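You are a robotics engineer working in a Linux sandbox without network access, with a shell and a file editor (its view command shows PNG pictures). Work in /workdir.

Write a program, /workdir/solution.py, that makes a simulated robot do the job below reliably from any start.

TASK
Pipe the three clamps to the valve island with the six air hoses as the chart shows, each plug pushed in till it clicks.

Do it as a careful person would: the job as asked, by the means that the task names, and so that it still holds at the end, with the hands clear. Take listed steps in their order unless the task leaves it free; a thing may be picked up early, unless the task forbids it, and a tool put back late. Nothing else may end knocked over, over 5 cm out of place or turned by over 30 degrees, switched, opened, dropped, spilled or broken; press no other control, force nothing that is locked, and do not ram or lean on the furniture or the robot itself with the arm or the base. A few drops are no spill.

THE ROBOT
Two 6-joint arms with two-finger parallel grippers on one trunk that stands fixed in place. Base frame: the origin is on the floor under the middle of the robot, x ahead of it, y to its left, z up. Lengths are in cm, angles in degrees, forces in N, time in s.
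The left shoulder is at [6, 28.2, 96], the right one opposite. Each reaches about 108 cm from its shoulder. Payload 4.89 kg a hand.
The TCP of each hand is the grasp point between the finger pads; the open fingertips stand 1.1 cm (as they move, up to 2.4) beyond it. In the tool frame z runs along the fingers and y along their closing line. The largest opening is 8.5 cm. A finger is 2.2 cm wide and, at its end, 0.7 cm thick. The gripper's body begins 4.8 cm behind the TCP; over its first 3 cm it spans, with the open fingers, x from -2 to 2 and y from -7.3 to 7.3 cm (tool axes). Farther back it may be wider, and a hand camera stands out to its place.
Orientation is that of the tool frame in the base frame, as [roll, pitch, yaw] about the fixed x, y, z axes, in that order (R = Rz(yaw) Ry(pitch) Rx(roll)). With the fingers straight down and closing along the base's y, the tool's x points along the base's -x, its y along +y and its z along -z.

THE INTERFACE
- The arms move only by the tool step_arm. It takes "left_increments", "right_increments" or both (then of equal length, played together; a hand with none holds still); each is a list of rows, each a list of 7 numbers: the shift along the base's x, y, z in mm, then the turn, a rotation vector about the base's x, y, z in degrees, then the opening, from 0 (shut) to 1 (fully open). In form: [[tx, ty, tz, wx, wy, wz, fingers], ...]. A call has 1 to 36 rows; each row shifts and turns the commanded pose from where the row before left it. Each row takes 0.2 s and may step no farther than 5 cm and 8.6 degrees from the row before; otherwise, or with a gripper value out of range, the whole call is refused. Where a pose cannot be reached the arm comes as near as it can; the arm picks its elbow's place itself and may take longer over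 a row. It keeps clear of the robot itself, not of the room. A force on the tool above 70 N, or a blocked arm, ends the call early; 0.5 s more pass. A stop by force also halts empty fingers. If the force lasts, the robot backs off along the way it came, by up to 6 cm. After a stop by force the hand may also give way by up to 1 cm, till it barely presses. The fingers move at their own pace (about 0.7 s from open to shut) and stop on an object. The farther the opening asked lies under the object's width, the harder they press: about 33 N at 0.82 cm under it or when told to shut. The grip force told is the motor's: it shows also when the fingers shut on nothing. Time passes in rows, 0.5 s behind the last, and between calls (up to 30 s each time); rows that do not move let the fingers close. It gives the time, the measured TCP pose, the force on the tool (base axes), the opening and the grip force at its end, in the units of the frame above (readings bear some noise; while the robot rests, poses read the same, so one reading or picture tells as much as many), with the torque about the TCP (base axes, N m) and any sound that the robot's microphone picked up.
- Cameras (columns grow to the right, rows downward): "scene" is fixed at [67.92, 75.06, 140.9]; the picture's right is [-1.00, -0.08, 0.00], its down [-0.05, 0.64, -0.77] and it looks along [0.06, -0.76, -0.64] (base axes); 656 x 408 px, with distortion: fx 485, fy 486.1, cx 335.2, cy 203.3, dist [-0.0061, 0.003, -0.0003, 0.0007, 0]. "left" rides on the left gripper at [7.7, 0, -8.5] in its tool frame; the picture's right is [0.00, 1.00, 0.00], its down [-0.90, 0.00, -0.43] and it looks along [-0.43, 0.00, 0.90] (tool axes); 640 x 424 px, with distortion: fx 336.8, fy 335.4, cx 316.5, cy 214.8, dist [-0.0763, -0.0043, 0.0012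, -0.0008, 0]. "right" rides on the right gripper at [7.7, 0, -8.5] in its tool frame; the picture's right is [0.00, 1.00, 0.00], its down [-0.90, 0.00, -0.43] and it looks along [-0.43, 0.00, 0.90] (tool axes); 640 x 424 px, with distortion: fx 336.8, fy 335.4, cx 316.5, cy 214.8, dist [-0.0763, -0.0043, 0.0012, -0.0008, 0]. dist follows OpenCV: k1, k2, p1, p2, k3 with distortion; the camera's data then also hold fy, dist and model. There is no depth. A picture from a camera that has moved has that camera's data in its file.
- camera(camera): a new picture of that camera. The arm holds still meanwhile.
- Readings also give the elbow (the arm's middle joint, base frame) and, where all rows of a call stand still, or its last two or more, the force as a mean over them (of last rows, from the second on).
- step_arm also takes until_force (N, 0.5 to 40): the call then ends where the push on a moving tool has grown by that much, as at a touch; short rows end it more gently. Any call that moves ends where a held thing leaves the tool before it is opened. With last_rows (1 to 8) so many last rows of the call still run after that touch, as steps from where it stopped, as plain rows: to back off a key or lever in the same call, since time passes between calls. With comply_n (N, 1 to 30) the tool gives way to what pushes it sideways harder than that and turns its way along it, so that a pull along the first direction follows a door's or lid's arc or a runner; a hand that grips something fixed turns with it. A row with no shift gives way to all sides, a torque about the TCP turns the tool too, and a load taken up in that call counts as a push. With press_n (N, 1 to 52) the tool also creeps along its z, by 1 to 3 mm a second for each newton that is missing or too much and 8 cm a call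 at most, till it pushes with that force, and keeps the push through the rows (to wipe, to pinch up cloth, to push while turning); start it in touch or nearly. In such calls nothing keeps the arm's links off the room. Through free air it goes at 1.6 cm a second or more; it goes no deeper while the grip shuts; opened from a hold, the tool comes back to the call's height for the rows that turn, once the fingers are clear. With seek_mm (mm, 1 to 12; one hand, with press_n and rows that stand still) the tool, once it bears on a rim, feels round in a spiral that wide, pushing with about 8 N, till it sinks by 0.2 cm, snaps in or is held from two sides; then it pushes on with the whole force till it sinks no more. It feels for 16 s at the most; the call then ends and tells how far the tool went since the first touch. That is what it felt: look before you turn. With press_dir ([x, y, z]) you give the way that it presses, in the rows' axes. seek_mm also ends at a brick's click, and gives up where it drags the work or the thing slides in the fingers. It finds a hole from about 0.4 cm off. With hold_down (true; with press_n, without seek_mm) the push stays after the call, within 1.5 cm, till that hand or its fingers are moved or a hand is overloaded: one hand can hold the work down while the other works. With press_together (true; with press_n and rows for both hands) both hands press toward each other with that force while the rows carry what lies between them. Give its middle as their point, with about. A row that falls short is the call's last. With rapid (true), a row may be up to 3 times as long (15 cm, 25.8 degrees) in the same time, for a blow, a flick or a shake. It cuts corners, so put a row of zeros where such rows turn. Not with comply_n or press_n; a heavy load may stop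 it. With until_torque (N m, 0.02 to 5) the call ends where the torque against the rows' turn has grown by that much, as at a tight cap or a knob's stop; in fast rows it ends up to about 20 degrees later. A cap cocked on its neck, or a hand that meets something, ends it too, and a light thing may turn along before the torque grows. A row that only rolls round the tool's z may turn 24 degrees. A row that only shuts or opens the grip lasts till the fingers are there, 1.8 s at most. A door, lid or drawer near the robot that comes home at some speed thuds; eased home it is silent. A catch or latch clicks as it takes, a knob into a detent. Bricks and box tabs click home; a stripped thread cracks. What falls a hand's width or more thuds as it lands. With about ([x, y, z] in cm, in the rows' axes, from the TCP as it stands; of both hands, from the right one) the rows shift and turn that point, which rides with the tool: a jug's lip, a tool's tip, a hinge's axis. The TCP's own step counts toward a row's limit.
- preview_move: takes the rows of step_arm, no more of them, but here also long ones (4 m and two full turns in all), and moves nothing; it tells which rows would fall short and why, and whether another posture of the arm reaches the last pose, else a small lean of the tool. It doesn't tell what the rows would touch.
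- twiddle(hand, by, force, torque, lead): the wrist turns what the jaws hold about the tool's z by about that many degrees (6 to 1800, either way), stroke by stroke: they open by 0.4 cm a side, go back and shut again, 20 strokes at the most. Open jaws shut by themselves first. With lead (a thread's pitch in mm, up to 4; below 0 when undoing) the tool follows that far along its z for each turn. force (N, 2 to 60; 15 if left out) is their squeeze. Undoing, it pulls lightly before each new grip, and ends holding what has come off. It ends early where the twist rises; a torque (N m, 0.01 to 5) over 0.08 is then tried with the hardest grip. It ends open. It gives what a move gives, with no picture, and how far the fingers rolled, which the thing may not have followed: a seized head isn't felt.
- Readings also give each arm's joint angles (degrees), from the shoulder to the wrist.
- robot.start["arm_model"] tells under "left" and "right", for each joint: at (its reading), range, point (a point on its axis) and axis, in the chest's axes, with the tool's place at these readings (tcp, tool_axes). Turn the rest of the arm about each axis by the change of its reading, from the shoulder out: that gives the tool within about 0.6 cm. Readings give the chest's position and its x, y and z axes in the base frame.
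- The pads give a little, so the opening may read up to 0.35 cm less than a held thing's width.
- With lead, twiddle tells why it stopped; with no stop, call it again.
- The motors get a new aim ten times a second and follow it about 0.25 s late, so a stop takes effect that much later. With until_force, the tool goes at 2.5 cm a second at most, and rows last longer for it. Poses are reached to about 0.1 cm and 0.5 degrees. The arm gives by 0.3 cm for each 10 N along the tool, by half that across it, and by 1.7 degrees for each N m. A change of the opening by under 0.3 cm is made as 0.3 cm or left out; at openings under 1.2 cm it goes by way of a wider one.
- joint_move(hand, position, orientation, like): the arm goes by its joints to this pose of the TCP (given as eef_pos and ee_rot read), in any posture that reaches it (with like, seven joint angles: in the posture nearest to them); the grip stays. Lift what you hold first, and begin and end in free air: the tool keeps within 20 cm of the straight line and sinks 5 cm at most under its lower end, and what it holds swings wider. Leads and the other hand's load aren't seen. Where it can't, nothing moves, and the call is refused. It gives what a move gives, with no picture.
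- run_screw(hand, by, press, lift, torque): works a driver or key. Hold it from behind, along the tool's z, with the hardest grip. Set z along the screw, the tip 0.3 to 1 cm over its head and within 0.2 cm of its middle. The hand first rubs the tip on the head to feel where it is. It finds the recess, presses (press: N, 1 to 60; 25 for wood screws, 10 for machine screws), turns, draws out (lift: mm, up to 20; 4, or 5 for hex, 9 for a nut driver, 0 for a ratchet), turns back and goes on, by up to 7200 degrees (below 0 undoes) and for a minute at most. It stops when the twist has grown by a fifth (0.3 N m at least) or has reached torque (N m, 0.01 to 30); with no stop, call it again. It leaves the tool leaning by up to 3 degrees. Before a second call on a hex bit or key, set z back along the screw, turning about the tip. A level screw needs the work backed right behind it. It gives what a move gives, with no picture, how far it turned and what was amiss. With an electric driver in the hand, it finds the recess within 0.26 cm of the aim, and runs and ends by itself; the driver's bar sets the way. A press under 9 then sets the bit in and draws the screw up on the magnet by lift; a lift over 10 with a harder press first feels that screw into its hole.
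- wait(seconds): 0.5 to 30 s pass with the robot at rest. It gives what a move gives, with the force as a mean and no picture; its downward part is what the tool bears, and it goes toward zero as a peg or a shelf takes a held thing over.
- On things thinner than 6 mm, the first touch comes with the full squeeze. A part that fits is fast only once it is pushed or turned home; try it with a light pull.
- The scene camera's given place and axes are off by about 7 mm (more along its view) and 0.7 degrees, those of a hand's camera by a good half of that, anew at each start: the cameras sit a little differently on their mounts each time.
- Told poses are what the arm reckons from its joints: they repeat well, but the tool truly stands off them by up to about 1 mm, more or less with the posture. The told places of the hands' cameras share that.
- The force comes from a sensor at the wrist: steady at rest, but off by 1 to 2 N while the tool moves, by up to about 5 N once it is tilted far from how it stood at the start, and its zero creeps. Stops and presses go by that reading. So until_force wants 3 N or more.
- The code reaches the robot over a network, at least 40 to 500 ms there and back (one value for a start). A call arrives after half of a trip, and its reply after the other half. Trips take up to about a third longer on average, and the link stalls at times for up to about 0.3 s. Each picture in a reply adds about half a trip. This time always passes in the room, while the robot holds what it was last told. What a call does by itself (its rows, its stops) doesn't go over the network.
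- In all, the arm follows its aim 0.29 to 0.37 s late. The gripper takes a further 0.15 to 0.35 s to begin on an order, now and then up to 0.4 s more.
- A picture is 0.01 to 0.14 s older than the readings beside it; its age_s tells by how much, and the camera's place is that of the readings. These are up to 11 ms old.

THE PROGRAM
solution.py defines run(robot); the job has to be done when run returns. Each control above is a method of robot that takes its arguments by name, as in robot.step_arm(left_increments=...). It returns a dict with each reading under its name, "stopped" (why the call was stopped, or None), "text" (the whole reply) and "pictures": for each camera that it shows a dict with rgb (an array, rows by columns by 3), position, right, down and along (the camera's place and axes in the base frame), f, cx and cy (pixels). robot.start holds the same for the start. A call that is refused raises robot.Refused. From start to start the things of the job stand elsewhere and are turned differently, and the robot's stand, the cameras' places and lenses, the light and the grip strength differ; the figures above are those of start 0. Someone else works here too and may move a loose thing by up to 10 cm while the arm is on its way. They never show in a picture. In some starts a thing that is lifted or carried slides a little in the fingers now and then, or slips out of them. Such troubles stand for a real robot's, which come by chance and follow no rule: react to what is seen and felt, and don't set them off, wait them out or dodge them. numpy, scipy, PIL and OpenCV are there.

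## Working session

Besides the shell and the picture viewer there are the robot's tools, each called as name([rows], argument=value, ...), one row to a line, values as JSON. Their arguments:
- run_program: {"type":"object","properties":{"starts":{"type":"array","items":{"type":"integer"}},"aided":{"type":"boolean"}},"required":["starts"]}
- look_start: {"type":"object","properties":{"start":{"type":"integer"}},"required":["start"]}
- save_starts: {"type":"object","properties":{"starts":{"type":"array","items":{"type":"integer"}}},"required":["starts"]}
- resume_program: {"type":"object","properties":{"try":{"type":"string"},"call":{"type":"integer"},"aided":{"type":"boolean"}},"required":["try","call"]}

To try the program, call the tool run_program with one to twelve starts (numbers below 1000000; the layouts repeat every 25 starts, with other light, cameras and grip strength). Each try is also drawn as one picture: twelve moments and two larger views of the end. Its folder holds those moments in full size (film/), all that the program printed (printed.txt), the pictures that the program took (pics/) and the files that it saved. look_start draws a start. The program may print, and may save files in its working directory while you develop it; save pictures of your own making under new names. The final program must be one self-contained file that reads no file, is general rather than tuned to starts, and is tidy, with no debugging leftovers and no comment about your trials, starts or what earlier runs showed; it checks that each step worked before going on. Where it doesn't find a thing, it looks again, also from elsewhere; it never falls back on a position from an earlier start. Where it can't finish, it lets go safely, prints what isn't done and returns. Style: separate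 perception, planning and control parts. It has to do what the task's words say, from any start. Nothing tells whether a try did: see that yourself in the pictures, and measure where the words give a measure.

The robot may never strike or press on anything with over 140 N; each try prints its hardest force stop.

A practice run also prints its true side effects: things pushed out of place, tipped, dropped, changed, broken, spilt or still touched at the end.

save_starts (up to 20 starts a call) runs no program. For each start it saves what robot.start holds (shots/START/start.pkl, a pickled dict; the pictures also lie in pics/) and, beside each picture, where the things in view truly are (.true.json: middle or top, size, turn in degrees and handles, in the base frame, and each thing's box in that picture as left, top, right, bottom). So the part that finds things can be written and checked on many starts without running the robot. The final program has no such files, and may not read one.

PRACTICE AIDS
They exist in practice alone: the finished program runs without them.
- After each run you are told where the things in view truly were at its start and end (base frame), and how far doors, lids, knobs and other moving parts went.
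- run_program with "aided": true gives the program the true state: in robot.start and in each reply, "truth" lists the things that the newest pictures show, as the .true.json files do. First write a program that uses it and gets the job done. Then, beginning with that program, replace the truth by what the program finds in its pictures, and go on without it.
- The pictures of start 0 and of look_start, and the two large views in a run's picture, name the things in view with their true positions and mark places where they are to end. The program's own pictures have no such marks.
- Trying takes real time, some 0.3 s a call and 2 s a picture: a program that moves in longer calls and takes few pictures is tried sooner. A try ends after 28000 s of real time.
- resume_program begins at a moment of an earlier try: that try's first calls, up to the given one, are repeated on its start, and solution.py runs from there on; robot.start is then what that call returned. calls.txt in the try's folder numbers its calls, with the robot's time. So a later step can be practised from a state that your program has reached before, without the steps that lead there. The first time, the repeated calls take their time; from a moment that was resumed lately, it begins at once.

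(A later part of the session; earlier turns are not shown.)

```bash
cd /workdir && cat src/50_hoses.py src/60_scene.py
```

```text
# ---- hoses ---------------------------------------------------------------------------

TRACE_STEP = 0.5


def hose_costs(view, colour):
    """What it costs a traced hose to pass each pixel: nothing on its colour, little where it may be hidden."""
    other = cv2.dilate(view.paint[COLOURS[1 - COLOURS.index(colour)]], np.ones((3, 3), np.uint8))
    own = ramp(view.tint[colour], 0.08, 0.42)
    return ((1 - own) * (1 - 0.7 * np.maximum(other, view.hidden))).astype(np.float32)


def hose_end(view, plug, height):
    """Where a plug's hose seems to begin on a level plane, its heading there, and the length that this adds."""
    first, second = view.on_plane(view.project(np.array([plug.tail, plug.tail - plug.axis])), UP * height)
    return first, heading_of(second - first), 0.7 * (first - plug.tail) @ plug.axis


def trace_hose(view, costs, plug, others, height):
    """Follows a plug's hose by beam search. Gives the cost and the course of the best way to each other plug."""
    start, heading, extra = hose_end(view, plug, height)
    ends = [hose_end(view, other, height) for other in others]
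    bends = np.array([-28.0, -16.0, -8.0, -3.0, 0.0, 3.0, 8.0, 16.0, 28.0])
    points, headings, totals = start[None], np.array([heading]), np.zeros(1)
    history, best = [], [(np.inf, 0, 0)] * len(others)
    for step in range(1, int((HOSE_LENGTH + 8) / TRACE_STEP)):
        parents = np.repeat(np.arange(len(points)), len(bends))
        headings = (headings[:, None] + bends).ravel()
        points = points[parents] + TRACE_STEP * direction(headings)
        totals = (totals[:, None] + 0.5 * (bends / 25) ** 2).ravel() + view.at(costs, points, outside=0.3)
        order = np.argsort(totals)
        cells = np.round(np.column_stack([points[:, :2] / 0.2, headings % 360 / 8])[order]) @ (1e8, 1e3, 1)
        keep = order[np.sort(np.unique(cells, return_index=True)[1])[:900]]
        points, headings, totals = points[keep], headings[keep], totals[keep]
        history.append((points, parents[keep]))
        for k, (end, end_heading, end_extra) in enumerate(ends):
            surplus = step * TRACE_STEP - HOSE_LENGTH - extra - end_extra
            if abs(surplus) < 8:
                final = (totals + ((points - end) ** 2).sum(axis=1) / 0.4 ** 2 + (surplus / 1.5) ** 2
                         + (wrap(headings - end_heading - 180) / 30) ** 2)
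                best[k] = min(best[k], (final.min(), step, final.argmin()))
    results = []
    for cost, steps, index in best:
        course = []
        for points, parents in reversed(history[:steps]):
            course.append(points[index])
            index = parents[index]
        results.append((cost, np.array([start] + course[::-1])))
    return results


# ---- what is known of the bench ------------------------------------------------------

class Row:
    """The frame of the row of ports: depth into the blocks, and distance to the left of the row's middle."""

    def __init__(self, ports):
        self.origin = (ports[0].position + ports[-1].position) / 2
        self.axis, self.across = ports[0].axis, np.cross(UP, ports[0].axis)
        self.heading = heading_of(self.axis)
        self.half_span = (ports[0].position - self.origin) @ self.across

    def local(self, points):
        return (points - self.origin) @ self.axis, (points - self.origin) @ self.across

    def point(self, depth, lateral, height):
        return (self.origin * (1, 1, 0) + np.multiply.outer(depth, self.axis)
                + np.multiply.outer(lateral, self.across) + height * UP)


@dataclass
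class Hose:
    """Two plugs that belong together, and by how much the next best pairing is worse."""
    plugs: tuple
    margin: float


def pairings(items):
    if not items:
        yield []
    for k in range(1, len(items)):
        for rest in pairings(items[1:k] + items[k + 1:]):
            yield [(items[0], items[k])] + rest


class Scene:
    """The ports, the plugs, and the evidence of which plugs share a hose."""

    def __init__(self, ports):
        self.ports, self.row = ports, Row(ports)
        self.partner = {}
        self.bench = None
        self.plugs, self.finished, self.views = [], [], []
        self.votes, self.old_votes, self.courses = {}, {}, {}

    def loose(self):
        return [plug for plug in self.plugs if plug.port is None]

    def free_ports(self):
        return [port for port in self.ports if all(plug.port is not port for plug in self.plugs)]

    def top(self, points):
        """How high the blocks, the chart and the seated plugs stand at these places."""
        depth, lateral = self.row.local(points)
        within = abs(lateral) < self.row.half_span + 3.4
        rise = np.select([within & (depth > 10), within & (depth > 3), within & (depth > -0.3)], [30, 6, 2.4], -np.inf)
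        for plug in self.plugs:
            if plug.port:
                near = (depth > -3.8) & (abs(lateral - self.row.local(plug.centre)[1]) < 1.1)
                rise = np.where(near, np.maximum(rise, 1.0), rise)
        return self.row.origin[2] + rise

    def in_sight(self, view, points):
        """Whether nothing that is fixed stands between a camera and these places on the bench."""
        sight = view.position - points
        clear = np.ones(len(points), bool)
        for height in self.row.origin[2] + np.array([-3.0, -0.6, 0.0, 0.6, 2.0]):
            clear &= self.top(points + sight * ((height - points[:, 2]) / sight[:, 2])[:, None]) < height
        return clear

    def detect(self, views):
        """The loose plugs in these pictures, the clearest first, each once."""
        found = [(plug.score - 0.004 * np.linalg.norm(plug.centre - view.position), plug) for view in views
                 for plug in find_plugs(view, self.bench + BODY_RADIUS, lambda points: self.in_sight(view, points))]
        plugs = []
        for _, plug in sorted(found, key=lambda entry: -entry[0]):
            if plug.score > 0.56 and all(np.linalg.norm(plug.centre - other.centre) > 1.2 for other in plugs):
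                plugs.append(plug)
        return plugs

    def track(self, views):
        """Brings the loose plugs up to date with these pictures. One that should show but doesn't scores 0."""
        detected = self.detect(views)
        for colour in COLOURS:
            own = [plug for plug in self.plugs if plug.colour == colour]
            known = [plug for plug in own if plug.port is None]
            found = [plug for plug in detected if plug.colour == colour][:PLUGS_PER_COLOUR - len(own) + len(known)]
            shown = [plug for plug in known if any(view.shows(np.array([plug.tip, plug.tail])).all() for view in views)]
            for plug in shown:
                plug.score = 0.0
            for limit, candidates in ((1.2, known), (np.inf, shown)):
                gaps = np.array([[np.linalg.norm(a.centre - b.centre) for b in found] for a in candidates])
                gaps = gaps.reshape(len(candidates), len(found))
                matches = [(candidates[i], found[j]) for i, j in zip(*linear_sum_assignment(np.minimum(gaps, limit)))
                           if gaps[i, j] < limit]
                for plug, sighting in matches:
                    plug.centre, plug.axis, plug.score = sighting.centre, sighting.axis, sighting.score
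                    found.remove(sighting)
                    if plug in shown:
                        shown.remove(plug)
            self.plugs += found[:PLUGS_PER_COLOUR - len(own)]

    def unfinished(self, colour):
        return [plug for plug in self.plugs if plug.colour == colour and plug not in self.finished]

    def begin_survey(self):
        self.old_votes = {pair: 0.5 * (self.old_votes.get(pair, 0) + self.votes.get(pair, 0))
                          for pair in {*self.old_votes, *self.votes}}
        self.views, self.courses = [], {}

    def add_overviews(self, views):
        """Finds the loose plugs and traces their hoses, in these pictures and the survey's earlier ones."""
        self.views += views
        self.track(self.views)
        self.votes = {}
        for view, colour in itertools.product(self.views, COLOURS):
            plugs = [plug for plug in self.unfinished(colour) if (view.project(plug.tail) > 0).all()
                     and (view.project(plug.tail) < view.rgb.shape[1::-1]).all()]
            costs = hose_costs(view, colour)
            for k, plug in enumerate(plugs[:-1]):
                traces = trace_hose(view, costs, plug, plugs[k + 1:], self.bench + HOSE_RADIUS)
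                for other, (cost, course) in zip(plugs[k + 1:], traces):
                    pair = frozenset((plug, other))
                    if 14 - cost > self.votes.get(pair, 0):
                        self.votes[pair] = 14 - cost
                        self.courses[plug, other], self.courses[other, plug] = course, course[::-1]

    def hoses(self, colour):
        """The likeliest way to pair the plugs of the hoses that are not finished."""
        plugs = self.unfinished(colour)
        plugs += [None] * (PLUGS_PER_COLOUR - sum(plug.colour == colour for plug in self.plugs))
        ranked = sorted(((sum(self.votes.get(frozenset(pair), 0) + self.old_votes.get(frozenset(pair), 0)
                              for pair in pairs), pairs) for pairs in pairings(plugs)), key=lambda entry: -entry[0])
        best, chosen = ranked[0]
        return [Hose(pair, min((best - total for total, pairs in ranked if pair not in pairs), default=np.inf))
                for pair in chosen if None not in pair]

    def seat(self, plug, port):
        seated = seated_plug(port)
        plug.centre, plug.axis, plug.score, plug.port = seated.centre, seated.axis, 1.0, port
        for other in self.plugs:
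            if other.port is self.partner[port]:
                self.finished += [plug, other]

    def unseat(self, plug):
        self.finished = [other for other in self.finished if other.port not in (plug.port, self.partner[plug.port])]
        plug.port, plug.score = None, 0.0
```

```bash
cd /workdir && cat src/70_planning.py
```

```text
# ======================================================================================
# Planning
# ======================================================================================

class Kinematics:
    """One arm's joints, to tell which poses it reaches."""

    def __init__(self, model, readings):
        chest, frame = np.array(readings["chest position"]), np.array(readings["chest axes"]).T
        real = np.linalg.norm(model["axis"], axis=1) > 0.5
        self.points = np.array(model["point"])[real] @ frame.T + chest
        self.axes = unit(np.array(model["axis"])[real]) @ frame.T
        self.home, self.limits = np.array(model["at"])[real], np.array(model["range"])[real]
        self.tool = Pose(frame @ model["tcp"] + chest, frame @ np.array(model["tool_axes"]).T)

    def forward(self, angles):
        """The tool's pose at these joint angles, and how it moves for a degree of each."""
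        rotation, shift, points, axes = np.eye(3), np.zeros(3), [], []
        for point, axis, step in zip(self.points, self.axes, turn(self.axes * (angles - self.home)[:, None])):
            points.append(rotation @ point + shift)
            axes.append(rotation @ axis)
            rotation = rotation @ step
            shift = points[-1] - rotation @ point
        pose = Pose(rotation @ self.tool.position + shift, rotation @ self.tool.axes)
        return pose, np.hstack([np.radians(np.cross(axes, pose.position - points)), axes]).T

    def slack(self, target):
        """How many degrees the joints keep from their limits at a pose; 0 if it is out of reach."""
        angles = self.home
        for _ in range(40):
            pose, slope = self.forward(angles)
            error = np.append(target.position - pose.position, turn_between(pose.axes, target.axes))
            if abs(error).max() < 0.05:
                return np.minimum(angles - self.limits[:, 0], self.limits[:, 1] - angles).min()
            step = np.linalg.solve(slope.T @ slope + 1e-4 * np.eye(len(angles)), slope.T @ error)
            angles = np.clip(angles + step / max(1, abs(step).max() / 25), *self.limits.T)
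        return 0.0


def camera_pose(target, distance, heading, tilt):
    """The tool's pose that shows a point from nearly above, in the part of the picture that the fingers leave free."""
    axes = tool_axes(heading, tilt)
    sight = axes @ np.array([-np.sin(np.radians(15)), 0.0, np.cos(np.radians(15))])
    return Pose(target - distance * sight - axes @ CAMERA_PLACE, axes)


def parked_pose(scene, hand):
    return Pose(np.array([52.0, 42 * SIDE[hand], scene.bench + 34]), tool_axes(0, 0))


# ---- which plug goes where -----------------------------------------------------------

@dataclass
class Job:
    plug: Plug
    port: Port
    hose: Hose


def left_end_first(scene, hose):
    """A hose's plugs, the one first that must go to the left port if the hose is not to make a loop."""
    first, second = hose.plugs
    course = scene.courses.get((first, second))
    if course is not None:
        to_left = wrap(np.diff(heading_of(np.diff(course, axis=0)))).sum() > 0
    else:
        to_left = (first.centre - second.centre) @ scene.row.across > 0
    return (first, second) if to_left else (second, first)


def plan_jobs(scene):
    """The plugs that can be pushed in next, with their ports, in the order of preference."""
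    begun, fresh = [], []
    free = scene.free_ports()
    for colour in COLOURS:
        hoses = scene.hoses(colour)
        for hose in hoses:
            for plug, mate in (hose.plugs, hose.plugs[::-1]):
                if plug.port is None and mate.port and scene.partner[mate.port] in free:
                    begun.append(Job(plug, scene.partner[mate.port], hose))
        links = [(port, scene.partner[port]) for k, port in enumerate(free)
                 if port.colour == colour and scene.partner[port] in free[k:]]
        options = [[[Job(plug, port, hose) for plug, port in zip(left_end_first(scene, hose), link)] for link in links]
                   for hose in hoses if not any(plug.port for plug in hose.plugs)]
        if options and links:
            travel = [[sum(carry_distance(job) ** 2 for job in jobs) for jobs in row] for row in options]
            fresh += [options[i][j] for i, j in zip(*linear_sum_assignment(travel))]
    fresh.sort(key=lambda jobs: -max(job.plug.centre @ scene.row.axis for job in jobs))
    return begun + [job for jobs in fresh for job in sorted(jobs, key=carry_distance)]


def carry_distance(job):
    return np.linalg.norm(job.plug.centre - job.port.position)


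# ---- grasps --------------------------------------------------------------------------

TILTS = (15.0, 5.0, 25.0)
LEAST_SLACK = 14.0


@dataclass
class Grasp:
    hand: str
    tilt: float
    pose: Pose
    opening: float
    width: float
    clutter: float = 0.0


def grip_pose(scene, point, heading, tilt, gap):
    """The pose that puts the middle of the pads at `point`, with the fingertips `gap` above the bench."""
    axes = tool_axes(heading, tilt)
    height = scene.bench + gap + FINGER_REACH * -axes[2, 2] + FINGER_WIDTH / 2 * abs(axes[2, 0])
    return Pose(point - axes[:, 2] * (height - point[2]) / -axes[2, 2], axes)


def hand_is_clear(scene, pose, opening):
    """Whether fingers, knuckles and camera keep off the blocks and the seated plugs at a pose."""
    half = opening / 2
    boxes = [(0.0, 1.2, half + 0.8, FINGER_REACH), (0.0, 1.2, half + 1.3, 0.3), (0.0, 2.0, half + 2.8, -2.0),
             (0.0, 3.5, 6.8, -4.8), (CAMERA_PLACE[0], 2.5, 3.0, CAMERA_PLACE[2] + 1.5)]
    points = [(middle + a * x, b * y, z) for middle, x, y, z in boxes for a in (-1, 0, 1) for b in (-1, -0.5, 0.5, 1)]
    points = pose.position + np.array(points) @ pose.axes.T
    return (points[:, 2] > scene.top(points)).all()


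def clutter_at(scene, view, plug, point, heading, width, opening, offset):
    """How much of the ground that the fingers need, on both sides of a thing, is taken by other things."""
    along = np.linspace(-1, 1, 15) * (FINGER_WIDTH / 2 + 0.2)
    total = 0.0
    for side in (-1, 1):
        outer = opening / 2 + side * offset + FINGER_THICKNESS
        across = np.arange(width / 2 + 0.22, outer + 0.15, 0.08)
        points = (point * (1, 1, 0) + (scene.bench + 0.4) * UP + along[:, None, None] * direction(heading)
                  + side * across[:, None] * direction(heading + 90))
        taken = view.at(view.painted, points)
        for other in scene.loose():
            if other is not plug:
                reach = np.clip((points - other.tail) @ other.axis, 0, np.linalg.norm(other.tip - other.tail))
                taken = np.maximum(taken, np.linalg.norm(other.tail + reach[..., None] * other.axis - points, axis=-1) < 0.6)
        total += (taken * np.where(across < outer - 0.25, 1.0, 0.3)).sum() * 0.08 * (along[1] - along[0])
    return total


def plug_grasps(scene, view, plug, hand, tilt):
    """Ways to grip a plug by its body with its front end left free, the least hindered first."""
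    grasps = []
    for (opening, offset), back in itertools.product(((2.7, 0), (2.2, 0), (2.7, 0.3), (2.7, -0.3)), (0.35, 0.8)):
        point = plug.centre - back * plug.axis
        pose = grip_pose(scene, point, plug.heading, tilt, 0.2).moved(offset * direction(plug.heading + 90))
        if hand_is_clear(scene, pose, opening):
            clutter = clutter_at(scene, view, plug, point, plug.heading, 2 * BODY_RADIUS, opening, offset)
            grasps.append(Grasp(hand, tilt, pose, opening, 2 * BODY_RADIUS, clutter))
    return sorted(grasps, key=lambda grasp: round(grasp.clutter / 0.06))


def in_tool(plug, tool):
    return Plug(plug.colour, (plug.centre - tool.position) @ tool.axes, plug.axis @ tool.axes)


def in_base(held, tool):
    return Plug(held.colour, tool.position + tool.axes @ held.centre, tool.axes @ held.axis)


def placing_pose(held, centre, axis, tilt):
    """The tool's pose that brings a held plug's middle to `centre` and its axis to `axis`."""
    axes = tool_axes(heading_of(axis), tilt)
    axes = Rotation.align_vectors([axis], [axes @ held.axis])[0].as_matrix() @ axes
    return Pose(centre - axes @ held.centre, axes)


def choose_hand(scene, arms, plug, target):
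    """The hand and tilt that best reach both a lying plug and its target pose, or None."""
    options = []
    for hand, tilt in itertools.product(HANDS, TILTS):
        pose = grip_pose(scene, plug.centre - 0.35 * plug.axis, plug.heading, tilt, 0.2)
        end = placing_pose(in_tool(plug, pose), target.centre, target.axis, tilt)
        if hand_is_clear(scene, pose, 2.2) and min(SIDE[hand] * p.position[1] for p in (pose, end)) > -22:
            slack = min(arms[hand].slack(p) for p in (pose, pose.moved(8 * UP), end, end.moved(8 * UP)))
            if slack >= LEAST_SLACK:
                options.append((min(slack, 60) - 40 * (tilt != TILTS[0]), hand, tilt))
    return max(options)[1:] if options else None
```

```bash
cd /workdir && cat src/80_control.py; cat dev/build.sh dev/hook.py dev/extra.py; ls dev
```

```text
# ======================================================================================
# Control
# ======================================================================================

class Setback(Exception):
    """A step did not work; the program looks again and goes on."""


class GiveUp(Exception):
    """The job cannot be finished."""


class Arms:
    """Moves the two arms along straight lines, and takes their cameras' pictures."""

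    MAX_ROWS, MAX_TURN = 36, 8.0

    def __init__(self, robot):
        self.robot, self.readings = robot, robot.start
        self.kinematics = {hand: Kinematics(robot.start["arm_model"][hand], robot.start) for hand in HANDS}
        self.mounts = {hand: np.zeros(6) for hand in HANDS}
        self.openings = dict.fromkeys(HANDS, FULL_OPENING)
        self.sounds = []

    def pose(self, hand):
        axes = Rotation.from_euler("xyz", self.readings[f"{hand}_ee_rot"], degrees=True).as_matrix()
        return Pose(np.array(self.readings[f"{hand}_eef_pos"], float), axes)

    def opening(self, hand):
        return self.readings[f"{hand}_opening"]

    def look(self, hand):
        return View(self.robot.camera(camera=hand)["pictures"][hand], hand, self.mounts[hand])

    def heard(self, sound):
        """Whether a sound has come since this was last asked."""
        matches = [entry for entry in self.sounds if sound in entry]
        self.sounds = [entry for entry in self.sounds if entry not in matches]
        return bool(matches)

    def rows_along(self, hand, path, step):
        rows, pose = [], self.pose(hand)
        for target in path:
            shift, rotation = target.position - pose.position, turn_between(pose.axes, target.axes)
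            count = int(max(np.linalg.norm(shift) / step, np.linalg.norm(rotation) / self.MAX_TURN)) + 1
            rows += [[*(10 * shift / count), *(rotation / count)]] * count
            pose = target
        return rows

    def play(self, rows, **options):
        """Plays rows of increments, given by hand. Tells why they were stopped, or None."""
        length = max(map(len, rows.values()))
        for first in range(0, length, self.MAX_ROWS):
            last = min(first + self.MAX_ROWS, length)
            increments = {f"{hand}_increments": [[*map(float, row), self.openings[hand] / FULL_OPENING]
                                                 for row in (own + [[0.0] * 6] * length)[first:last]]
                          for hand, own in rows.items()}
            self.readings = self.robot.step_arm(**increments, **options)
            if self.readings.get("heard"):
                self.sounds.append(str(self.readings["heard"]))
            if self.readings["stopped"]:
                return self.readings["stopped"]
        return None

    def travel(self, paths, step=4.5):
        """Moves through free air along paths of poses, given by hand."""
        stopped = self.play({hand: self.rows_along(hand, path, step) for hand, path in paths.items()})
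        if stopped:
            raise Setback(stopped)

    def reach(self, hand, *path, step=4.5):
        """Moves one hand through free air, and makes sure that it arrives."""
        self.travel({hand: path}, step)
        pose = self.pose(hand)
        if (np.linalg.norm(pose.position - path[-1].position) > 0.5
                or np.linalg.norm(turn_between(pose.axes, path[-1].axes)) > 3):
            raise Setback(f"the {hand} hand fell short of its aim")

    def feel(self, hand, target, force, step):
        """Moves a hand towards a pose until it meets a force. Tells whether it did."""
        return self.play({hand: self.rows_along(hand, [target], step)}, until_force=force) is not None

    def seek(self, hand, way, force):
        """Feels for a hole with what the hand holds, and presses it in."""
        self.play({hand: [[0.0] * 6] * 3}, press_n=force, seek_mm=4, press_dir=[float(x) for x in way])

    def grip(self, hand, opening):
        self.openings[hand] = opening
        self.play({hand: [[0.0] * 6]})


class Fitter:
    """Does the job: finds the ports, reads the chart, and then pushes in one plug after another."""

    MAX_ROUNDS = 40
    CARRY_HEIGHT = 4.5
    STANDOFF = 2.2

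    def __init__(self, robot):
        self.arms = Arms(robot)
        self.scene = None
        self.setbacks = {}

    def work(self):
        self.scene = Scene(self.find_ports())
        self.read_chart()
        self.measure_bench()
        for _ in range(self.MAX_ROUNDS):
            self.survey()
            if not self.scene.free_ports():
                return
            jobs = plan_jobs(self.scene)
            if not jobs:
                continue
            job = min(jobs, key=lambda job: self.setbacks.get(job.plug, 0) // 3)
            try:
                self.connect(job)
            except Setback as setback:
                print(f"Trying again: {setback}")
                self.setbacks[job.plug] = self.setbacks.get(job.plug, 0) + 1
                self.let_go()
        raise GiveUp("too many tries")

    # ---- looking ---------------------------------------------------------------------

    def look_from(self, poses):
        self.arms.travel({hand: [pose] for hand, pose in poses.items()})
        return [self.arms.look(hand) for hand in poses]

    def look_with_both(self, middle, spread, heading, tilt, lean=0.0):
        """Two pictures, from poses that mirror each other about a point."""
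        return self.look_from({hand: Pose(middle + (0, SIDE[hand] * spread, 0),
                                          tool_axes(SIDE[hand] * heading, tilt, SIDE[hand] * lean)) for hand in HANDS})

    def find_ports(self):
        views, row = [], None
        for x, y, z, tilt in ((62, 0, 98, 40), (72, 0, 100, 15), (58, 8, 102, 25), (66, -8, 96, 30), (50, 0, 100, 35)):
            views += self.look_with_both(np.array([x, y, z], float), 19, 0, tilt)
            row = find_port_row([ring for view in views for ring in find_rings(view)])
            if row:
                break
        else:
            raise GiveUp("the ports were not found")
        close_looks = ((-13, 0, 19, -25, 20, 0), (-12, 0, 16, 15, 20, -20), (-15, 0, 20, -10, 35, 15),
                       (-14, 6, 16, 0, 20, 0), (-14, -6, 16, 0, 20, 0), (-20, 0, 24, -10, 30, 0))
        for count, (depth, lateral, spread, heading, tilt, lean) in enumerate(close_looks, 1):
            views += self.look_with_both(row[0] + (depth, lateral, 11), spread, heading, tilt, lean)
            if count >= 3:
                ports = locate_ports(views, self.arms.mounts)
                if [port.colour for port in ports] in (list(order) * (PORT_COUNT // 2) for order in (COLOURS, COLOURS[::-1])):
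                    self.port_views = views
                    return ports
        raise GiveUp("not all twelve ports were found")

    def read_chart(self):
        pass

    def measure_bench(self):
        row = self.scene.row
        for depth, spread, height in ((-20, 15, 22), (-26, 15, 26), (-16, 18, 18)):
            views = self.look_with_both(row.point(depth, 0, row.origin[2] + height), spread, 0, 0)
            self.scene.bench = find_bench_height(views, row, lambda points: row.local(points)[0] < -3)
            if self.scene.bench is not None:
                return
        raise GiveUp("no plugs were found on the bench")

    def survey(self):
        """Looks over the bench, from more places until the next job is beyond doubt."""
        scene = self.scene
        self.arms.openings = dict.fromkeys(HANDS, FULL_OPENING)
        scene.begin_survey()
        for depth, spread, height in ((-20, 17, 36), (-29, 15, 34), (-15, 27, 30), (-18, 14, 22)):
            scene.add_overviews(self.look_with_both(scene.row.point(depth, 0, scene.bench + height), spread, 0, 0))
            jobs = plan_jobs(scene)
            if not scene.free_ports() or (len(scene.plugs) == PORT_COUNT and jobs and jobs[0].plug.score > 0
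                                          and jobs[0].hose.margin > 4):
                return

    def inspect(self, hand, plug):
        """Takes a close look at a plug, with the other hand out of the way."""
        other = HANDS[1 - HANDS.index(hand)]
        poses = [camera_pose(plug.centre, 21, plug.heading, tilt) for tilt in (0, 8, 16, 24)]
        pose = next((p for p in poses if self.arms.kinematics[hand].slack(p) >= LEAST_SLACK), poses[-1])
        self.arms.travel({hand: [pose], other: [parked_pose(self.scene, other)]})
        view = self.arms.look(hand)
        before = plug.centre
        self.scene.track([view])
        if plug.score == 0 or np.linalg.norm(plug.centre - before) > 3:
            raise Setback(f"a {plug.colour} plug is not where it was")
        return view

    # ---- handling --------------------------------------------------------------------

    def let_go(self):
        """Opens a hand that is down at the bench a little, and lifts it."""
        for hand in HANDS:
            if self.arms.openings[hand] == 0:
                self.arms.grip(hand, self.arms.opening(hand) + 1.1)
            pose = self.arms.pose(hand)
            rise = self.scene.bench + 16 - pose.position[2]
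            if rise > 0:
                self.arms.play({hand: self.arms.rows_along(hand, [pose.moved(rise * UP)], 2.5)})

    def pick(self, grasp):
        arms, hand = self.arms, grasp.hand
        arms.openings[hand] = grasp.opening
        arms.reach(hand, grasp.pose.moved(8 * UP), grasp.pose.moved(2.2 * UP), step=2.5)
        arms.feel(hand, grasp.pose, 4, 0.3)
        if arms.pose(hand).position[2] - grasp.pose.position[2] > 0.25:
            raise Setback("something lies under the fingers")
        arms.grip(hand, 0.0)
        if not -0.3 < arms.opening(hand) - grasp.width < 0.15:
            raise Setback(f"the fingers closed to {arms.opening(hand):.2f} cm")

    def connect(self, job):
        scene, arms, plug, port = self.scene, self.arms, job.plug, job.port
        choice = choose_hand(scene, arms.kinematics, plug, seated_plug(port))
        if choice is None:
            raise Setback("no hand reaches")
        hand, tilt = choice
        grasps = plug_grasps(scene, self.inspect(hand, plug), plug, hand, tilt)
        if not grasps:
            raise Setback("no grasp")
        self.pick(grasps[0])
        tool = arms.pose(hand)
        held = in_tool(plug, tool)
        held.centre[1] = 0.0
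        held.axis = unit(held.axis * (1, 0, 1))
        goal = placing_pose(held, seated_plug(port).centre - (NIPPLE_LENGTH + self.STANDOFF) * port.axis, port.axis, tilt)
        high = goal.moved(self.CARRY_HEIGHT * UP)
        arms.reach(hand, tool.moved((high.position - tool.position) * UP), high, goal, step=2.0)
        self.push_in(hand, tilt, held, port)
        scene.seat(plug, port)
        self.let_go()

    def push_in(self, hand, tilt, held, port):
        arms = self.arms
        view, tool = arms.look(hand), arms.pose(hand)
        seen = find_held_plug(view, in_base(held, tool), tool)
        if seen is None:
            raise Setback("the plug is not in the fingers")
        home = placing_pose(in_tool(seen, tool), sight_port(view, port) - port.axis * BODY_LENGTH / 2, port.axis, tilt)
        arms.reach(hand, home.moved(-(NIPPLE_LENGTH + 0.5) * port.axis), step=0.6)
        arms.heard("snap")
        arms.feel(hand, home.moved(-0.3 * port.axis), 4, 0.08)
        arms.seek(hand, port.axis, 24)
        if not arms.heard("snap"):
            raise Setback("the plug did not click")


def run(robot):
    fitter = Fitter(robot)
    try:
        fitter.work()
    except (GiveUp, Setback, robot.Refused) as reason:
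        print(f"Not finished: {reason}")
#!/bin/bash
# build.sh [final]
cd /workdir
cat src/*.py > solution.py
if [ "$1" != final ]; then
  python3 - <<'PY'
import os
e=open('/workdir/dev/extra.py').read()
if os.path.exists('/workdir/dev/extra2.py'): e+=open('/workdir/dev/extra2.py').read()
open('/workdir/solution.py','a').write('\n_EXTRA = '+repr(e)+open('/workdir/dev/hook.py').read())
PY
fi
python3 -c "import ast;ast.parse(open('/workdir/solution.py').read())" && wc -l solution.py


# ================= development hook (never part of the final file) =================
import pickle as _pickle, time as _time, traceback as _tb, builtins as _bi
_LOG = []; _TXT = []
np.set_printoptions(suppress=True, precision=2, linewidth=220)
def _say(*a):
    _TXT.append(' '.join(str(x) for x in a))
    if _LIVE: _bi.print(_TXT[-1])
_LIVE = False
def print(*a):
    _say('PRINT', *a)
def _P(p):
    return None if p is None else '%s(%.2f %.2f %.2f h%.0f p%.1f s%.2f)' % (p.colour[0], *p.centre, p.heading, np.degrees(np.arcsin(p.axis[2])), p.score)
class _Robot:
    def __init__(s, robot):
        s._r = robot; s.start = robot.start; s.Refused = robot.Refused
    def __getattr__(s, name):
        def call(**k):
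            t = _time.time(); r = getattr(s._r, name)(**k)
            slim = dict(r); slim['pictures'] = {c: {a: b for a, b in p.items() if a != 'rgb'} for c, p in (r.get('pictures') or {}).items()}
            _LOG.append((name, k, slim)); n = len(_LOG)
            if name == 'camera': _say('  #%d cam %s' % (n, k['camera']))
            else:
                hs = [h for h in HANDS if h + '_increments' in k]; opt = {a: b for a, b in k.items() if 'incr' not in a and a != 'press_dir'}
                h = hs[0] if len(hs) == 1 else None
                info = '' if h is None else '%s %s F%s o%.2f/%.0f' % (np.array(r[h + '_eef_pos']), np.array(r[h + '_ee_rot']), r[h + '_force'], r[h + '_opening'], r[h + '_finger_force'])
                went = [l for l in r['text'].split('\n') if 'since the first touch' in l]
                _say('  #%d t%.0f(%.0f) %s n%d %s %s %s %s %s' % (n, r['time'], _time.time() - t, ''.join(x[0] for x in hs), len(k[hs[0] + '_increments']) if hs else 0, opt or '', info, r.get('heard') or '', (r['stopped'] or '')[:110].replace('the force on the tool changed by as much as was asked; the commanded pose now lies', 'force'), went[0][-24:] if went else ''))
            return r
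        return call
def _wrap(owner, name, before=None, after=None):
    f = owner[name] if isinstance(owner, dict) else getattr(owner, name)
    def g(*a, **k):
        if before: before(*a, **k)
        r = f(*a, **k)
        if after: after(r, *a, **k)
        return r
    if isinstance(owner, dict): owner[name] = g
    else: setattr(owner, name, g)
_G = globals()
exec(_EXTRA)
_run = run
def run(robot):
    t = _time.time(); c = _time.process_time()
    try: _run(_Robot(robot))
    except Exception: _say('CRASH', _tb.format_exc())
    finally:
        _say('real %.0f cpu %.0f calls %d' % (_time.time() - t, _time.process_time() - c, len(_LOG)))
        if not _LIVE:
            st = dict(robot.start); st['pictures'] = {}
            _pickle.dump((st, _LOG), open('log.pkl', 'wb')); open('log.txt', 'w').write('\n'.join(_TXT) + '\n')
            _bi.print(' | '.join(l[:70] for l in _TXT if l.startswith(('PRINT', 'CRASH', 'real')))[-400:])
def _chart(self):
    P = self.scene.ports
    for a, b in ((1, 4), (2, 0), (3, 5)):
        for k in (0, 1):
            self.scene.partner[P[2*a+k]] = P[2*b+k]; self.scene.partner[P[2*b+k]] = P[2*a+k]
    r = self.scene.row
    self.look_from({'left': Pose(r.point(-10, 3, r.origin[2] + 22), tool_axes(0, 68)), 'right': Pose(np.array([52., -42, 108]), tool_axes(0, 0))})
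    self.look_from({'left': Pose(r.point(-24, 8, r.origin[2] + 22), tool_axes(-5, 60))})
Fitter.read_chart = _chart
_wrap(Fitter, 'find_ports', after=lambda r, s: _say('ports', r[0].position, r[-1].position, s.arms.mounts))
_wrap(Fitter, 'measure_bench', after=lambda r, s: _say('bench %.2f' % s.scene.bench))
def _sv(r, s):
    sc = s.scene
    _say('SURVEY', ' '.join('%d%s(%.0f,%.0f,h%.0f,%.2f)' % (sc.plugs.index(p), p.colour[0], *p.centre[:2], p.heading, p.score) for p in sc.loose()),
         '||', ' '.join('%d-%d v%.0f m%.0f' % (*map(sc.plugs.index, h.plugs), sc.votes.get(frozenset(h.plugs), 0), min(h.margin, 99)) for c in COLOURS for h in sc.hoses(c)))
_wrap(Fitter, 'survey', after=_sv)
_wrap(Fitter, 'connect', before=lambda s, j: _say('JOB', s.scene.plugs.index(j.plug), _P(j.plug), '-> port', s.scene.ports.index(j.port), j.port.position))
_wrap(Fitter, 'inspect', after=lambda r, s, h, p: _say('  inspect', _P(p)))
_wrap(Fitter, 'pick', before=lambda s, g: _say('  pick', g.hand, g.tilt, g.pose.position, 'open', g.opening, 'w', g.width, 'clutter %.2f' % g.clutter))
_wrap(_G, 'find_held_plug', after=lambda r, v, e, t: _say('  held', _P(r), None if r is None else r.centre - e.centre))
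_wrap(_G, 'sight_port', after=lambda r, v, p: _say('  ring', r - p.position))
ba0.py
base0.py
brief.py
build.sh
cal008.pkl
cap_held.py
col.py
extra.py
held009.pkl
hook.py
lib.py
obs0.pkl
pics.py
replay.py
sheet.py
t1.py
t2.py
t3.py
t4.py
tri0.py
```

View /workdir/start0/pics/000_scene.png

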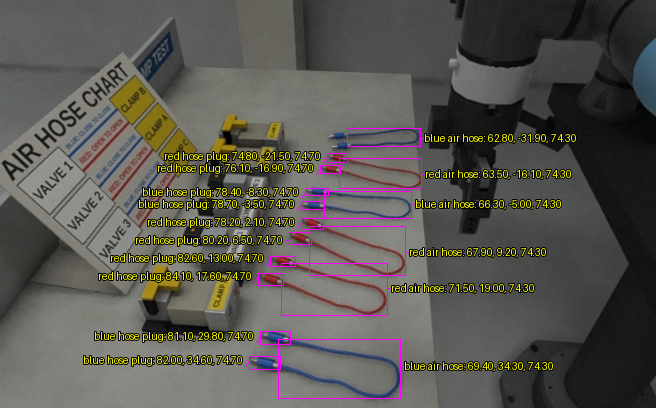

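```bash
cd /workdir && cat dev/brief.py dev/pics.py dev/replay.py dev/lib.py; ls runs/009_start0 runs/009_start0/film; python3 dev/brief.py 'runs/009_*'
```

```text
import sys,glob,re
for d in sorted(sum((glob.glob('/workdir/runs/%s'%a) for a in sys.argv[1:]),[])):
    print('=====',d[14:]); cur=''; last=None
    def flush():
        global cur,last
        if cur and re.sub(r'[-\d.]','',cur)!=last: print(cur[:330])
        last=re.sub(r'[-\d.]','',cur) if 'pick' not in cur and 'cl' not in cur else None; cur=''
    for l in open(d+'/log.txt'):
        l=l.rstrip(); w=l.split()
        if not w: continue
        if w[0].startswith('#'):
            n=w[0]
            if 'seek_mm' in l:
                m=re.search(r'touch: (\[.*)',l); cur+=' seek%s%s'%(m.group(1) if m else '',' SNAP' if 'snap' in l else ' --')
            elif 'snap' in l: cur+=' SNAP'
            elif 'pop' in l: cur+=' POP'
            elif 'thud' in l: cur+=' THUD'
        elif w[0]=='JOB': flush(); cur='%s %s %s>%s'%(n,w[1],re.sub(r'\.\d+ ',' ',' '.join(w[2:6]))+')',w[10])
        elif w[0]=='pick': cur+=' %s%s o%s w%s cl%s'%(w[1][0],w[2][:-2],w[-5],w[-3],w[-1])
        elif w[0]=='held': cur+=' held '+(' '.join(w[4:]) if len(w)>3 else 'None')
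        elif w[0]=='PRINT': cur+=' !! '+' '.join(w[1:]).replace('Trying again: ','')[:70]
        elif w[0]=='NOTE': cur+=' '+' '.join(w[1:])
        elif w[0] in('real','CRASH','bench','chart'): flush(); print(l)
    flush()
# pics.py RUN n1,n2,... [crop] : pictures by call number (the first camera call at or after each)
import sys,glob,pickle,os,cv2,numpy as np
def files(d):
    st,L=pickle.load(open(d+'/log.pkl','rb'))
    fs=[f for f in sorted(glob.glob(d+'/pics/*.png'),key=lambda f:int(os.path.basename(f).split('_')[0])) if not os.path.basename(f).startswith('000_')]
    calls=[i+1 for i,(n,k,r) in enumerate(L) if n=='camera']
    return dict(zip(calls[::-1],fs[::-1]))
if __name__=='__main__':
    d=glob.glob('/workdir/runs/%s'%sys.argv[1])[0]; F=files(d); ims=[]
    mode=sys.argv[3] if len(sys.argv)>3 else ''
    for n in map(int,sys.argv[2].split(',')):
        n=min(c for c in F if c>=n); im=cv2.imread(F[n])
        if 'scene' not in F[n]: im=im[::-1,::-1]
        im=cv2.resize(im,(640,424))
        if mode=='o': im=im[90:,60:580].copy()
        if mode=='h': im=cv2.resize(im[40:240,220:420],None,fx=2,fy=2,interpolation=cv2.INTER_CUBIC)
        cv2.putText(im,str(n),(5,im.shape[0]-8),0,0.6,(0,255,0),2); ims.append(im)
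    n=min(len(ims),3 if len(ims)!=4 else 2) if mode!='h' else min(len(ims),4)
    while len(ims)%n: ims.append(ims[0]*0)
    cv2.imwrite('/workdir/v/a.png',np.vstack([np.hstack(ims[i:i+n]) for i in range(0,len(ims),n)]))
# offline replay of a run with that run's own program (or the current one)
import sys,types,pickle,glob,numpy as np,cv2,os
sys.path.insert(0,'/workdir/dev')
from pics import files
class End(BaseException): pass
class Fake:
    class Refused(Exception): pass
    def __init__(s,d,upto=None):
        s.start,s.L=pickle.load(open(d+'/log.pkl','rb')); s.F=files(d); s.i=0; s.upto=upto or len(s.L)
    def __getattr__(s,name):
        def call(**k):
            if s.i>=s.upto: raise End
            n,kk,r=s.L[s.i]; s.i+=1
            if n!=name: print('DIVERGED at',s.i); raise End
            r=dict(r)
            if n=='camera': r['pictures']={c:dict(p,rgb=cv2.imread(s.F[s.i])[...,::-1].copy()) for c,p in r['pictures'].items()}
            return r
        return call
def module(path,name='old'):
    m=types.ModuleType(name); sys.modules[name]=m
    exec(compile(open(path).read(),path,'exec'),m.__dict__); return m
def replay(run,setup=None,upto=None,path=None,live=False):
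    d=glob.glob('/workdir/runs/'+run)[0]; m=module(path or d+'/solution.py'); f=Fake(d,upto)
    m._LIVE=live; box={}
    init=m.Fitter.__init__
    def cap(self,r): init(self,r); box['f']=self
    m.Fitter.__init__=cap
    if setup: setup(m,f)
    try: m._run(m._Robot(f))
    except End: pass
    return m,box['f']
def raw(v):
    return (dict(rgb=v.rgb,position=v.told_position,right=v.told_axes[:,0],down=v.told_axes[:,1],along=v.told_axes[:,2],f=v.focal[0],fy=v.focal[1],cx=v.centre[0],cy=v.centre[1],dist=v.distortion),v.hand,v.mount.copy())
import glob,pickle,sys,time,json,os
import numpy as np,cv2
def load(upto='99'):
    g={'__name__':'sol'}
    import types; m=types.ModuleType('sol'); sys.modules['sol']=m
    src=''.join(open(f).read() for f in sorted(glob.glob('/workdir/src/*.py')) if os.path.basename(f)[:2]<=upto)
    open('/tmp/sol_src.py','w').write(src)
    exec(compile(src,'/tmp/sol_src.py','exec'),m.__dict__); return m
def survey(S,d):
    L=pickle.load(open(d+'/log.pkl','rb')); mounts={h:np.zeros(6) for h in S.HANDS}
    V=[S.View(r['pictures'][k['camera']],k['camera'],mounts[k['camera']]) for n,k,r in L if n=='camera' and k['camera']!='scene']
    T={}
    for n,k,r in L:
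        for t in r.get('truth',[]):
            if 'plug' in t['name']: T[tuple(np.round(t['centre'][:2]))]=t
    return V,mounts,list(T.values())
np.set_printoptions(suppress=True,precision=2,linewidth=200)
runs/009_start0:
calls.txt
film
film.png
log.pkl
log.txt
pics
printed.txt
solution.py

runs/009_start0/film:
00_0s.png
01_28s.png
02_46s.png
03_76s.png
04_116s.png
05_152s.png
06_183s.png
07_237s.png
08_304s.png
09_385s.png
10_454s.png
11_533s.png
```

```bash
cd /workdir && python3 dev/brief.py '009_*'; python3 dev/pics.py 009_start0 16,17,18,19,20,21
```

```text
===== 009_start0
bench 73.84
#26 11 r(83 17 74 h-17)>1 l15 o2.7 w1.5 cl0.00 held h-1 p-2.8 s0.75) [-0.06 0.16 0.06] seek SNAP
#41 6 r(82 13 74 h-26)>5 l15 o2.7 w1.5 cl0.00 held h-1 p-3.4 s0.79) [0.09 0.15 0.02] seek SNAP
#56 5 b(81 34 74 h-9)>0 l15 o2.7 w1.5 cl0.00 held h-0 p-4.3 s0.79) [-0.32 0.11 0.36] seek[0.63, 0.05, 0.2] -- !! the plug did not click
#71 5 b(88 28 74 h-1)>0 !! no hand reaches
#77 1 b(85 28 74 h24)>4 !! a blue plug is not where it was
#83 1 b(85 28 74 h24)>4 !! no grasp
#89 1 b(88 28 74 h-0)>0 !! no hand reaches
#92 10 r(79 6 74 h-24)>3 l15 o2.7 w1.5 cl0.84 !! something lies under the fingers
#100 10 r(79 6 74 h-24)>3 l15 o2.7 w1.5 cl0.98 !! something lies under the fingers
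#108 10 r(79 6 74 h-23)>3 l15 o2.7 w1.5 cl0.92 !! something lies under the fingers
#116 9 r(77 2 74 h-22)>9 r15 o2.7 w1.5 cl0.00 held h-3 p-3.1 s0.71) [ 0.53 0.04 -0.27] seek -- !! the plug did not click
#131 9 r(85 -15 74 h-19)>9 r15 o2.7 w1.5 cl0.00 held h-2 p-8.7 s0.71) [ 0.67 0.04 -0.42] seek SNAP
#146 2 b(77 -8 74 h-6)>8 r15 o2.7 w1.5 cl0.00 held h-1 p-3.7 s0.79) [-0.07 0.07 -0. ] seek[1.3, 0.02, 0.23] SNAP
#161 0 b(82 -1 74 h17)>2 l15 o2.7 w1.5 cl0.00 held h-0 p-2.7 s0.83) [-0.05 0.17 0. ] seek SNAP
#176 7 r(74 -21 74 h-19)>11 r15 o2.7 w1.5 cl0.00 held h-1 p-2.4 s0.71) [ 0.46 0.01 -0.35] seek SNAP
#191 8 r(79 -14 74 h34)>7 r15 o2.7 w1.5 cl0.49 held h1 p-0.5 s0.62) [ 0.56 0.15 -0.44] seek -- !! the plug did not click
#206 8 r(87 -5 74 h52)>7 !! no hand reaches
#215 4 b(74 -31 74 h12)>10 r15 o2.7 w1.5 cl0.00 held h-2 p-2.0 s0.75) [ 0.33 0.03 -0.33] seek SNAP
#230 3 b(85 -20 74 h-9)>6 !! no hand reaches
#257 5 b(85 28 74 h24)>4 !! a blue plug is not where it was
#263 5 b(85 28 74 h23)>4 !! no grasp
#275 3 b(85 -20 74 h-14)>6 !! no hand reaches
#293 5 b(85 28 74 h23)>4 !! no grasp
#299 5 b(85 28 74 h24)>4 !! no grasp !! Not finished: too many tries
real 1167 cpu 86 calls 302
===== 009_start3
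bench 73.96
#26 1 b(83 -13 74 h-1)>8 r15 o2.7 w1.5 cl0.00 held h-0 p-1.3 s0.75) [ 0.41 0.09 -0.32] seek -- !! the plug did not click
#41 1 b(85 -15 74 h7)>8 r15 o2.7 w1.5 cl0.00 held h-1 p-2.2 s0.83) [0.01 0.1 0. ] seek SNAP
#56 0 b(84 -8 74 h11)>2 l15 o2.7 w1.5 cl0.00 !! stopped in row 6 (left hand): the held thing left the tool; the comman
#67 0 b(85 -7 74 h19)>2 l15 o2.7 w1.5 cl0.00 held h1 p-3.0 s0.75) [-0.04 -0.01 -0.01] seek SNAP
#82 11 r(81 3 74 h12)>3 l15 o2.7 w1.5 cl0.00 held h-0 p-2.8 s0.88) [-0.09 0.06 -0.01] seek SNAP
#97 7 r(86 -0 74 h-2)>9 r15 o2.7 w1.5 cl0.00 held h-3 p-16.2 s0.58) [-0.12 0.09 0.12] seek -- !! the plug did not click
#112 7 r(88 -20 74 h-2)>9 !! no hand reaches
#133 5 b(82 28 74 h-20)>0 l15 o2.7 w1.5 cl0.00 held h1 p-1.8 s0.79) [ 0.01 0.02 -0.01] seek SNAP
#148 4 b(85 22 74 h16)>4 !! no hand reaches
#157 10 r(81 13 74 h-16)>1 l15 o2.7 w1.5 cl0.00 held h-0 p-2.8 s0.83) [-0.02 0.05 -0.01] seek SNAP
#181 2 b(80 -34 74 h29)>10 r15 o2.7 w1.5 cl0.00 held h-0 p-2.1 s1.00) [-0.11 0.1 -0.02] seek[1.39, 0.0, 0.1] SNAP
#196 3 b(85 -25 74 h-9)>6 !! no hand reaches
#205 8 r(79 -23 74 h-14)>11 r15 o2.7 w1.5 cl0.83 held h-0 p-1.8 s0.83) [-0.06 0.09 -0.01] seek[1.22, 0.0, 0.1] SNAP
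#220 6 r(81 -18 74 h20)>7 r15 o2.7 w1.5 cl0.41 !! the fingers closed to 0.37 cm
#230 6 r(82 -19 74 h24)>7 r15 o2.7 w1.5 cl0.53 !! something lies under the fingers
#238 6 r(82 -19 74 h25)>7 r15 o2.7 w1.5 cl0.54 !! the right hand fell short of its aim
#249 3 b(86 -23 74 h7)>6 !! no hand reaches
#267 6 r(82 -9 74 h57)>7 r15 o2.7 w1.5 cl0.00 held h-2 p-10.4 s0.58) [ 0.85 0.08 -0.44] seek -- !! the plug did not click
#282 6 r(88 -10 74 h2)>7 !! no hand reaches
#297 9 r(81 7 74 h-30)>5 l15 o2.2 w1.5 cl0.92 !! something lies under the fingers
#305 9 r(81 7 74 h-36)>5 l15 o2.2 w1.5 cl0.76 held h0 p-3.2 s0.79) [-0.02 0.05 -0. ] seek SNAP
#320 3 b(86 -23 74 h5)>6 !! no hand reaches
#323 3 b(86 -23 74 h5)>6 !! no hand reaches !! Not finished: too many tries
real 1337 cpu 126 calls 323
===== 009_start5
bench 73.90
#29 1 b(74 -29 74 h8)>10 r15 o2.7 w1.5 cl0.00 held h-1 p-4.3 s0.79) [-0.11 0.02 0.12] seek SNAP
#44 0 b(74 -23 74 h-36)>6 r15 o2.7 w1.5 cl0.00 held h-1 p-4.0 s0.83) [0. 0.04 0.02] seek SNAP
#59 8 r(73 10 74 h7)>3 l15 o2.7 w1.5 cl0.00 held h-1 p-2.5 s0.83) [-0.09 0.11 -0. ] seek[1.74, 0.02, 0.0] SNAP
#74 9 r(74 5 74 h-17)>9 !! no hand reaches
#83 2 b(72 -2 74 h4)>8 r15 o2.2 w1.5 cl0.01 held h-1 p-3.4 s0.79) [-0.05 0.03 0.02] seek[1.8, 0.01, 0.09] SNAP
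#98 3 b(73 3 74 h19)>2 l15 o2.7 w1.5 cl0.73 !! something lies under the fingers
#106 3 b(74 3 74 h18)>2 l15 o2.7 w1.5 cl0.66 !! something lies under the fingers
#114 3 b(73 3 74 h19)>2 l15 o2.7 w1.5 cl0.66 !! something lies under the fingers
#122 6 r(70 -15 74 h-13)>11 r15 o2.2 w1.5 cl0.27 !! something lies under the fingers
#130 6 r(70 -15 74 h-14)>11 r15 o2.7 w1.5 cl0.30 held h1 p-4.1 s0.88) [-0.11 0.04 -0.01] seek SNAP
#145 7 r(72 -10 74 h26)>7 r15 o2.7 w1.5 cl0.00 held h-0 p-4.3 s0.83) [-0.01 0.04 0.01] seek SNAP
#160 11 r(69 24 74 h11)>1 l15 o2.7 w1.5 cl0.00 held h-0 p-1.8 s0.96) [-0.07 0.11 -0.02] seek[1.39, 0.0, 0.13] SNAP
#175 10 r(72 18 74 h-27)>5 l15 o2.2 w1.5 cl0.01 !! something lies under the fingers
#183 10 r(72 18 74 h-28)>5 l15 o2.7 w1.5 cl0.02 !! something lies under the fingers
#191 10 r(72 18 74 h-27)>5 l15 o2.2 w1.5 cl0.07 held h-2 p-17.6 s0.62) [ 0.72 0.12 -0.24] seek SNAP
#206 4 b(68 35 74 h-31)>0 l15 o2.7 w1.5 cl0.00 held h-0 p-1.4 s0.83) [0.14 0.15 0. ] seek SNAP
#221 5 b(73 24 74 h-20)>4 l15 o2.7 w1.5 cl0.00 held h-1 p-3.7 s0.79) [-0.03 0.1 0.01] seek[1.76, -0.1, 0.0] SNAP
#236 3 b(74 3 74 h19)>2 !! no hand reaches
#245 9 r(74 5 74 h-24)>9 !! no hand reaches
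#254 3 b(74 3 74 h19)>2 !! no hand reaches
#263 9 r(74 5 74 h-23)>9 !! no hand reaches
#272 3 b(74 3 74 h19)>2 !! no hand reaches
#281 9 r(74 5 74 h-24)>9 !! no hand reaches
#290 3 b(74 3 74 h19)>2 !! no hand reaches
#296 3 b(74 3 74 h19)>2 !! no hand reaches !! Not finished: too many tries
real 1034 cpu 63 calls 296
```

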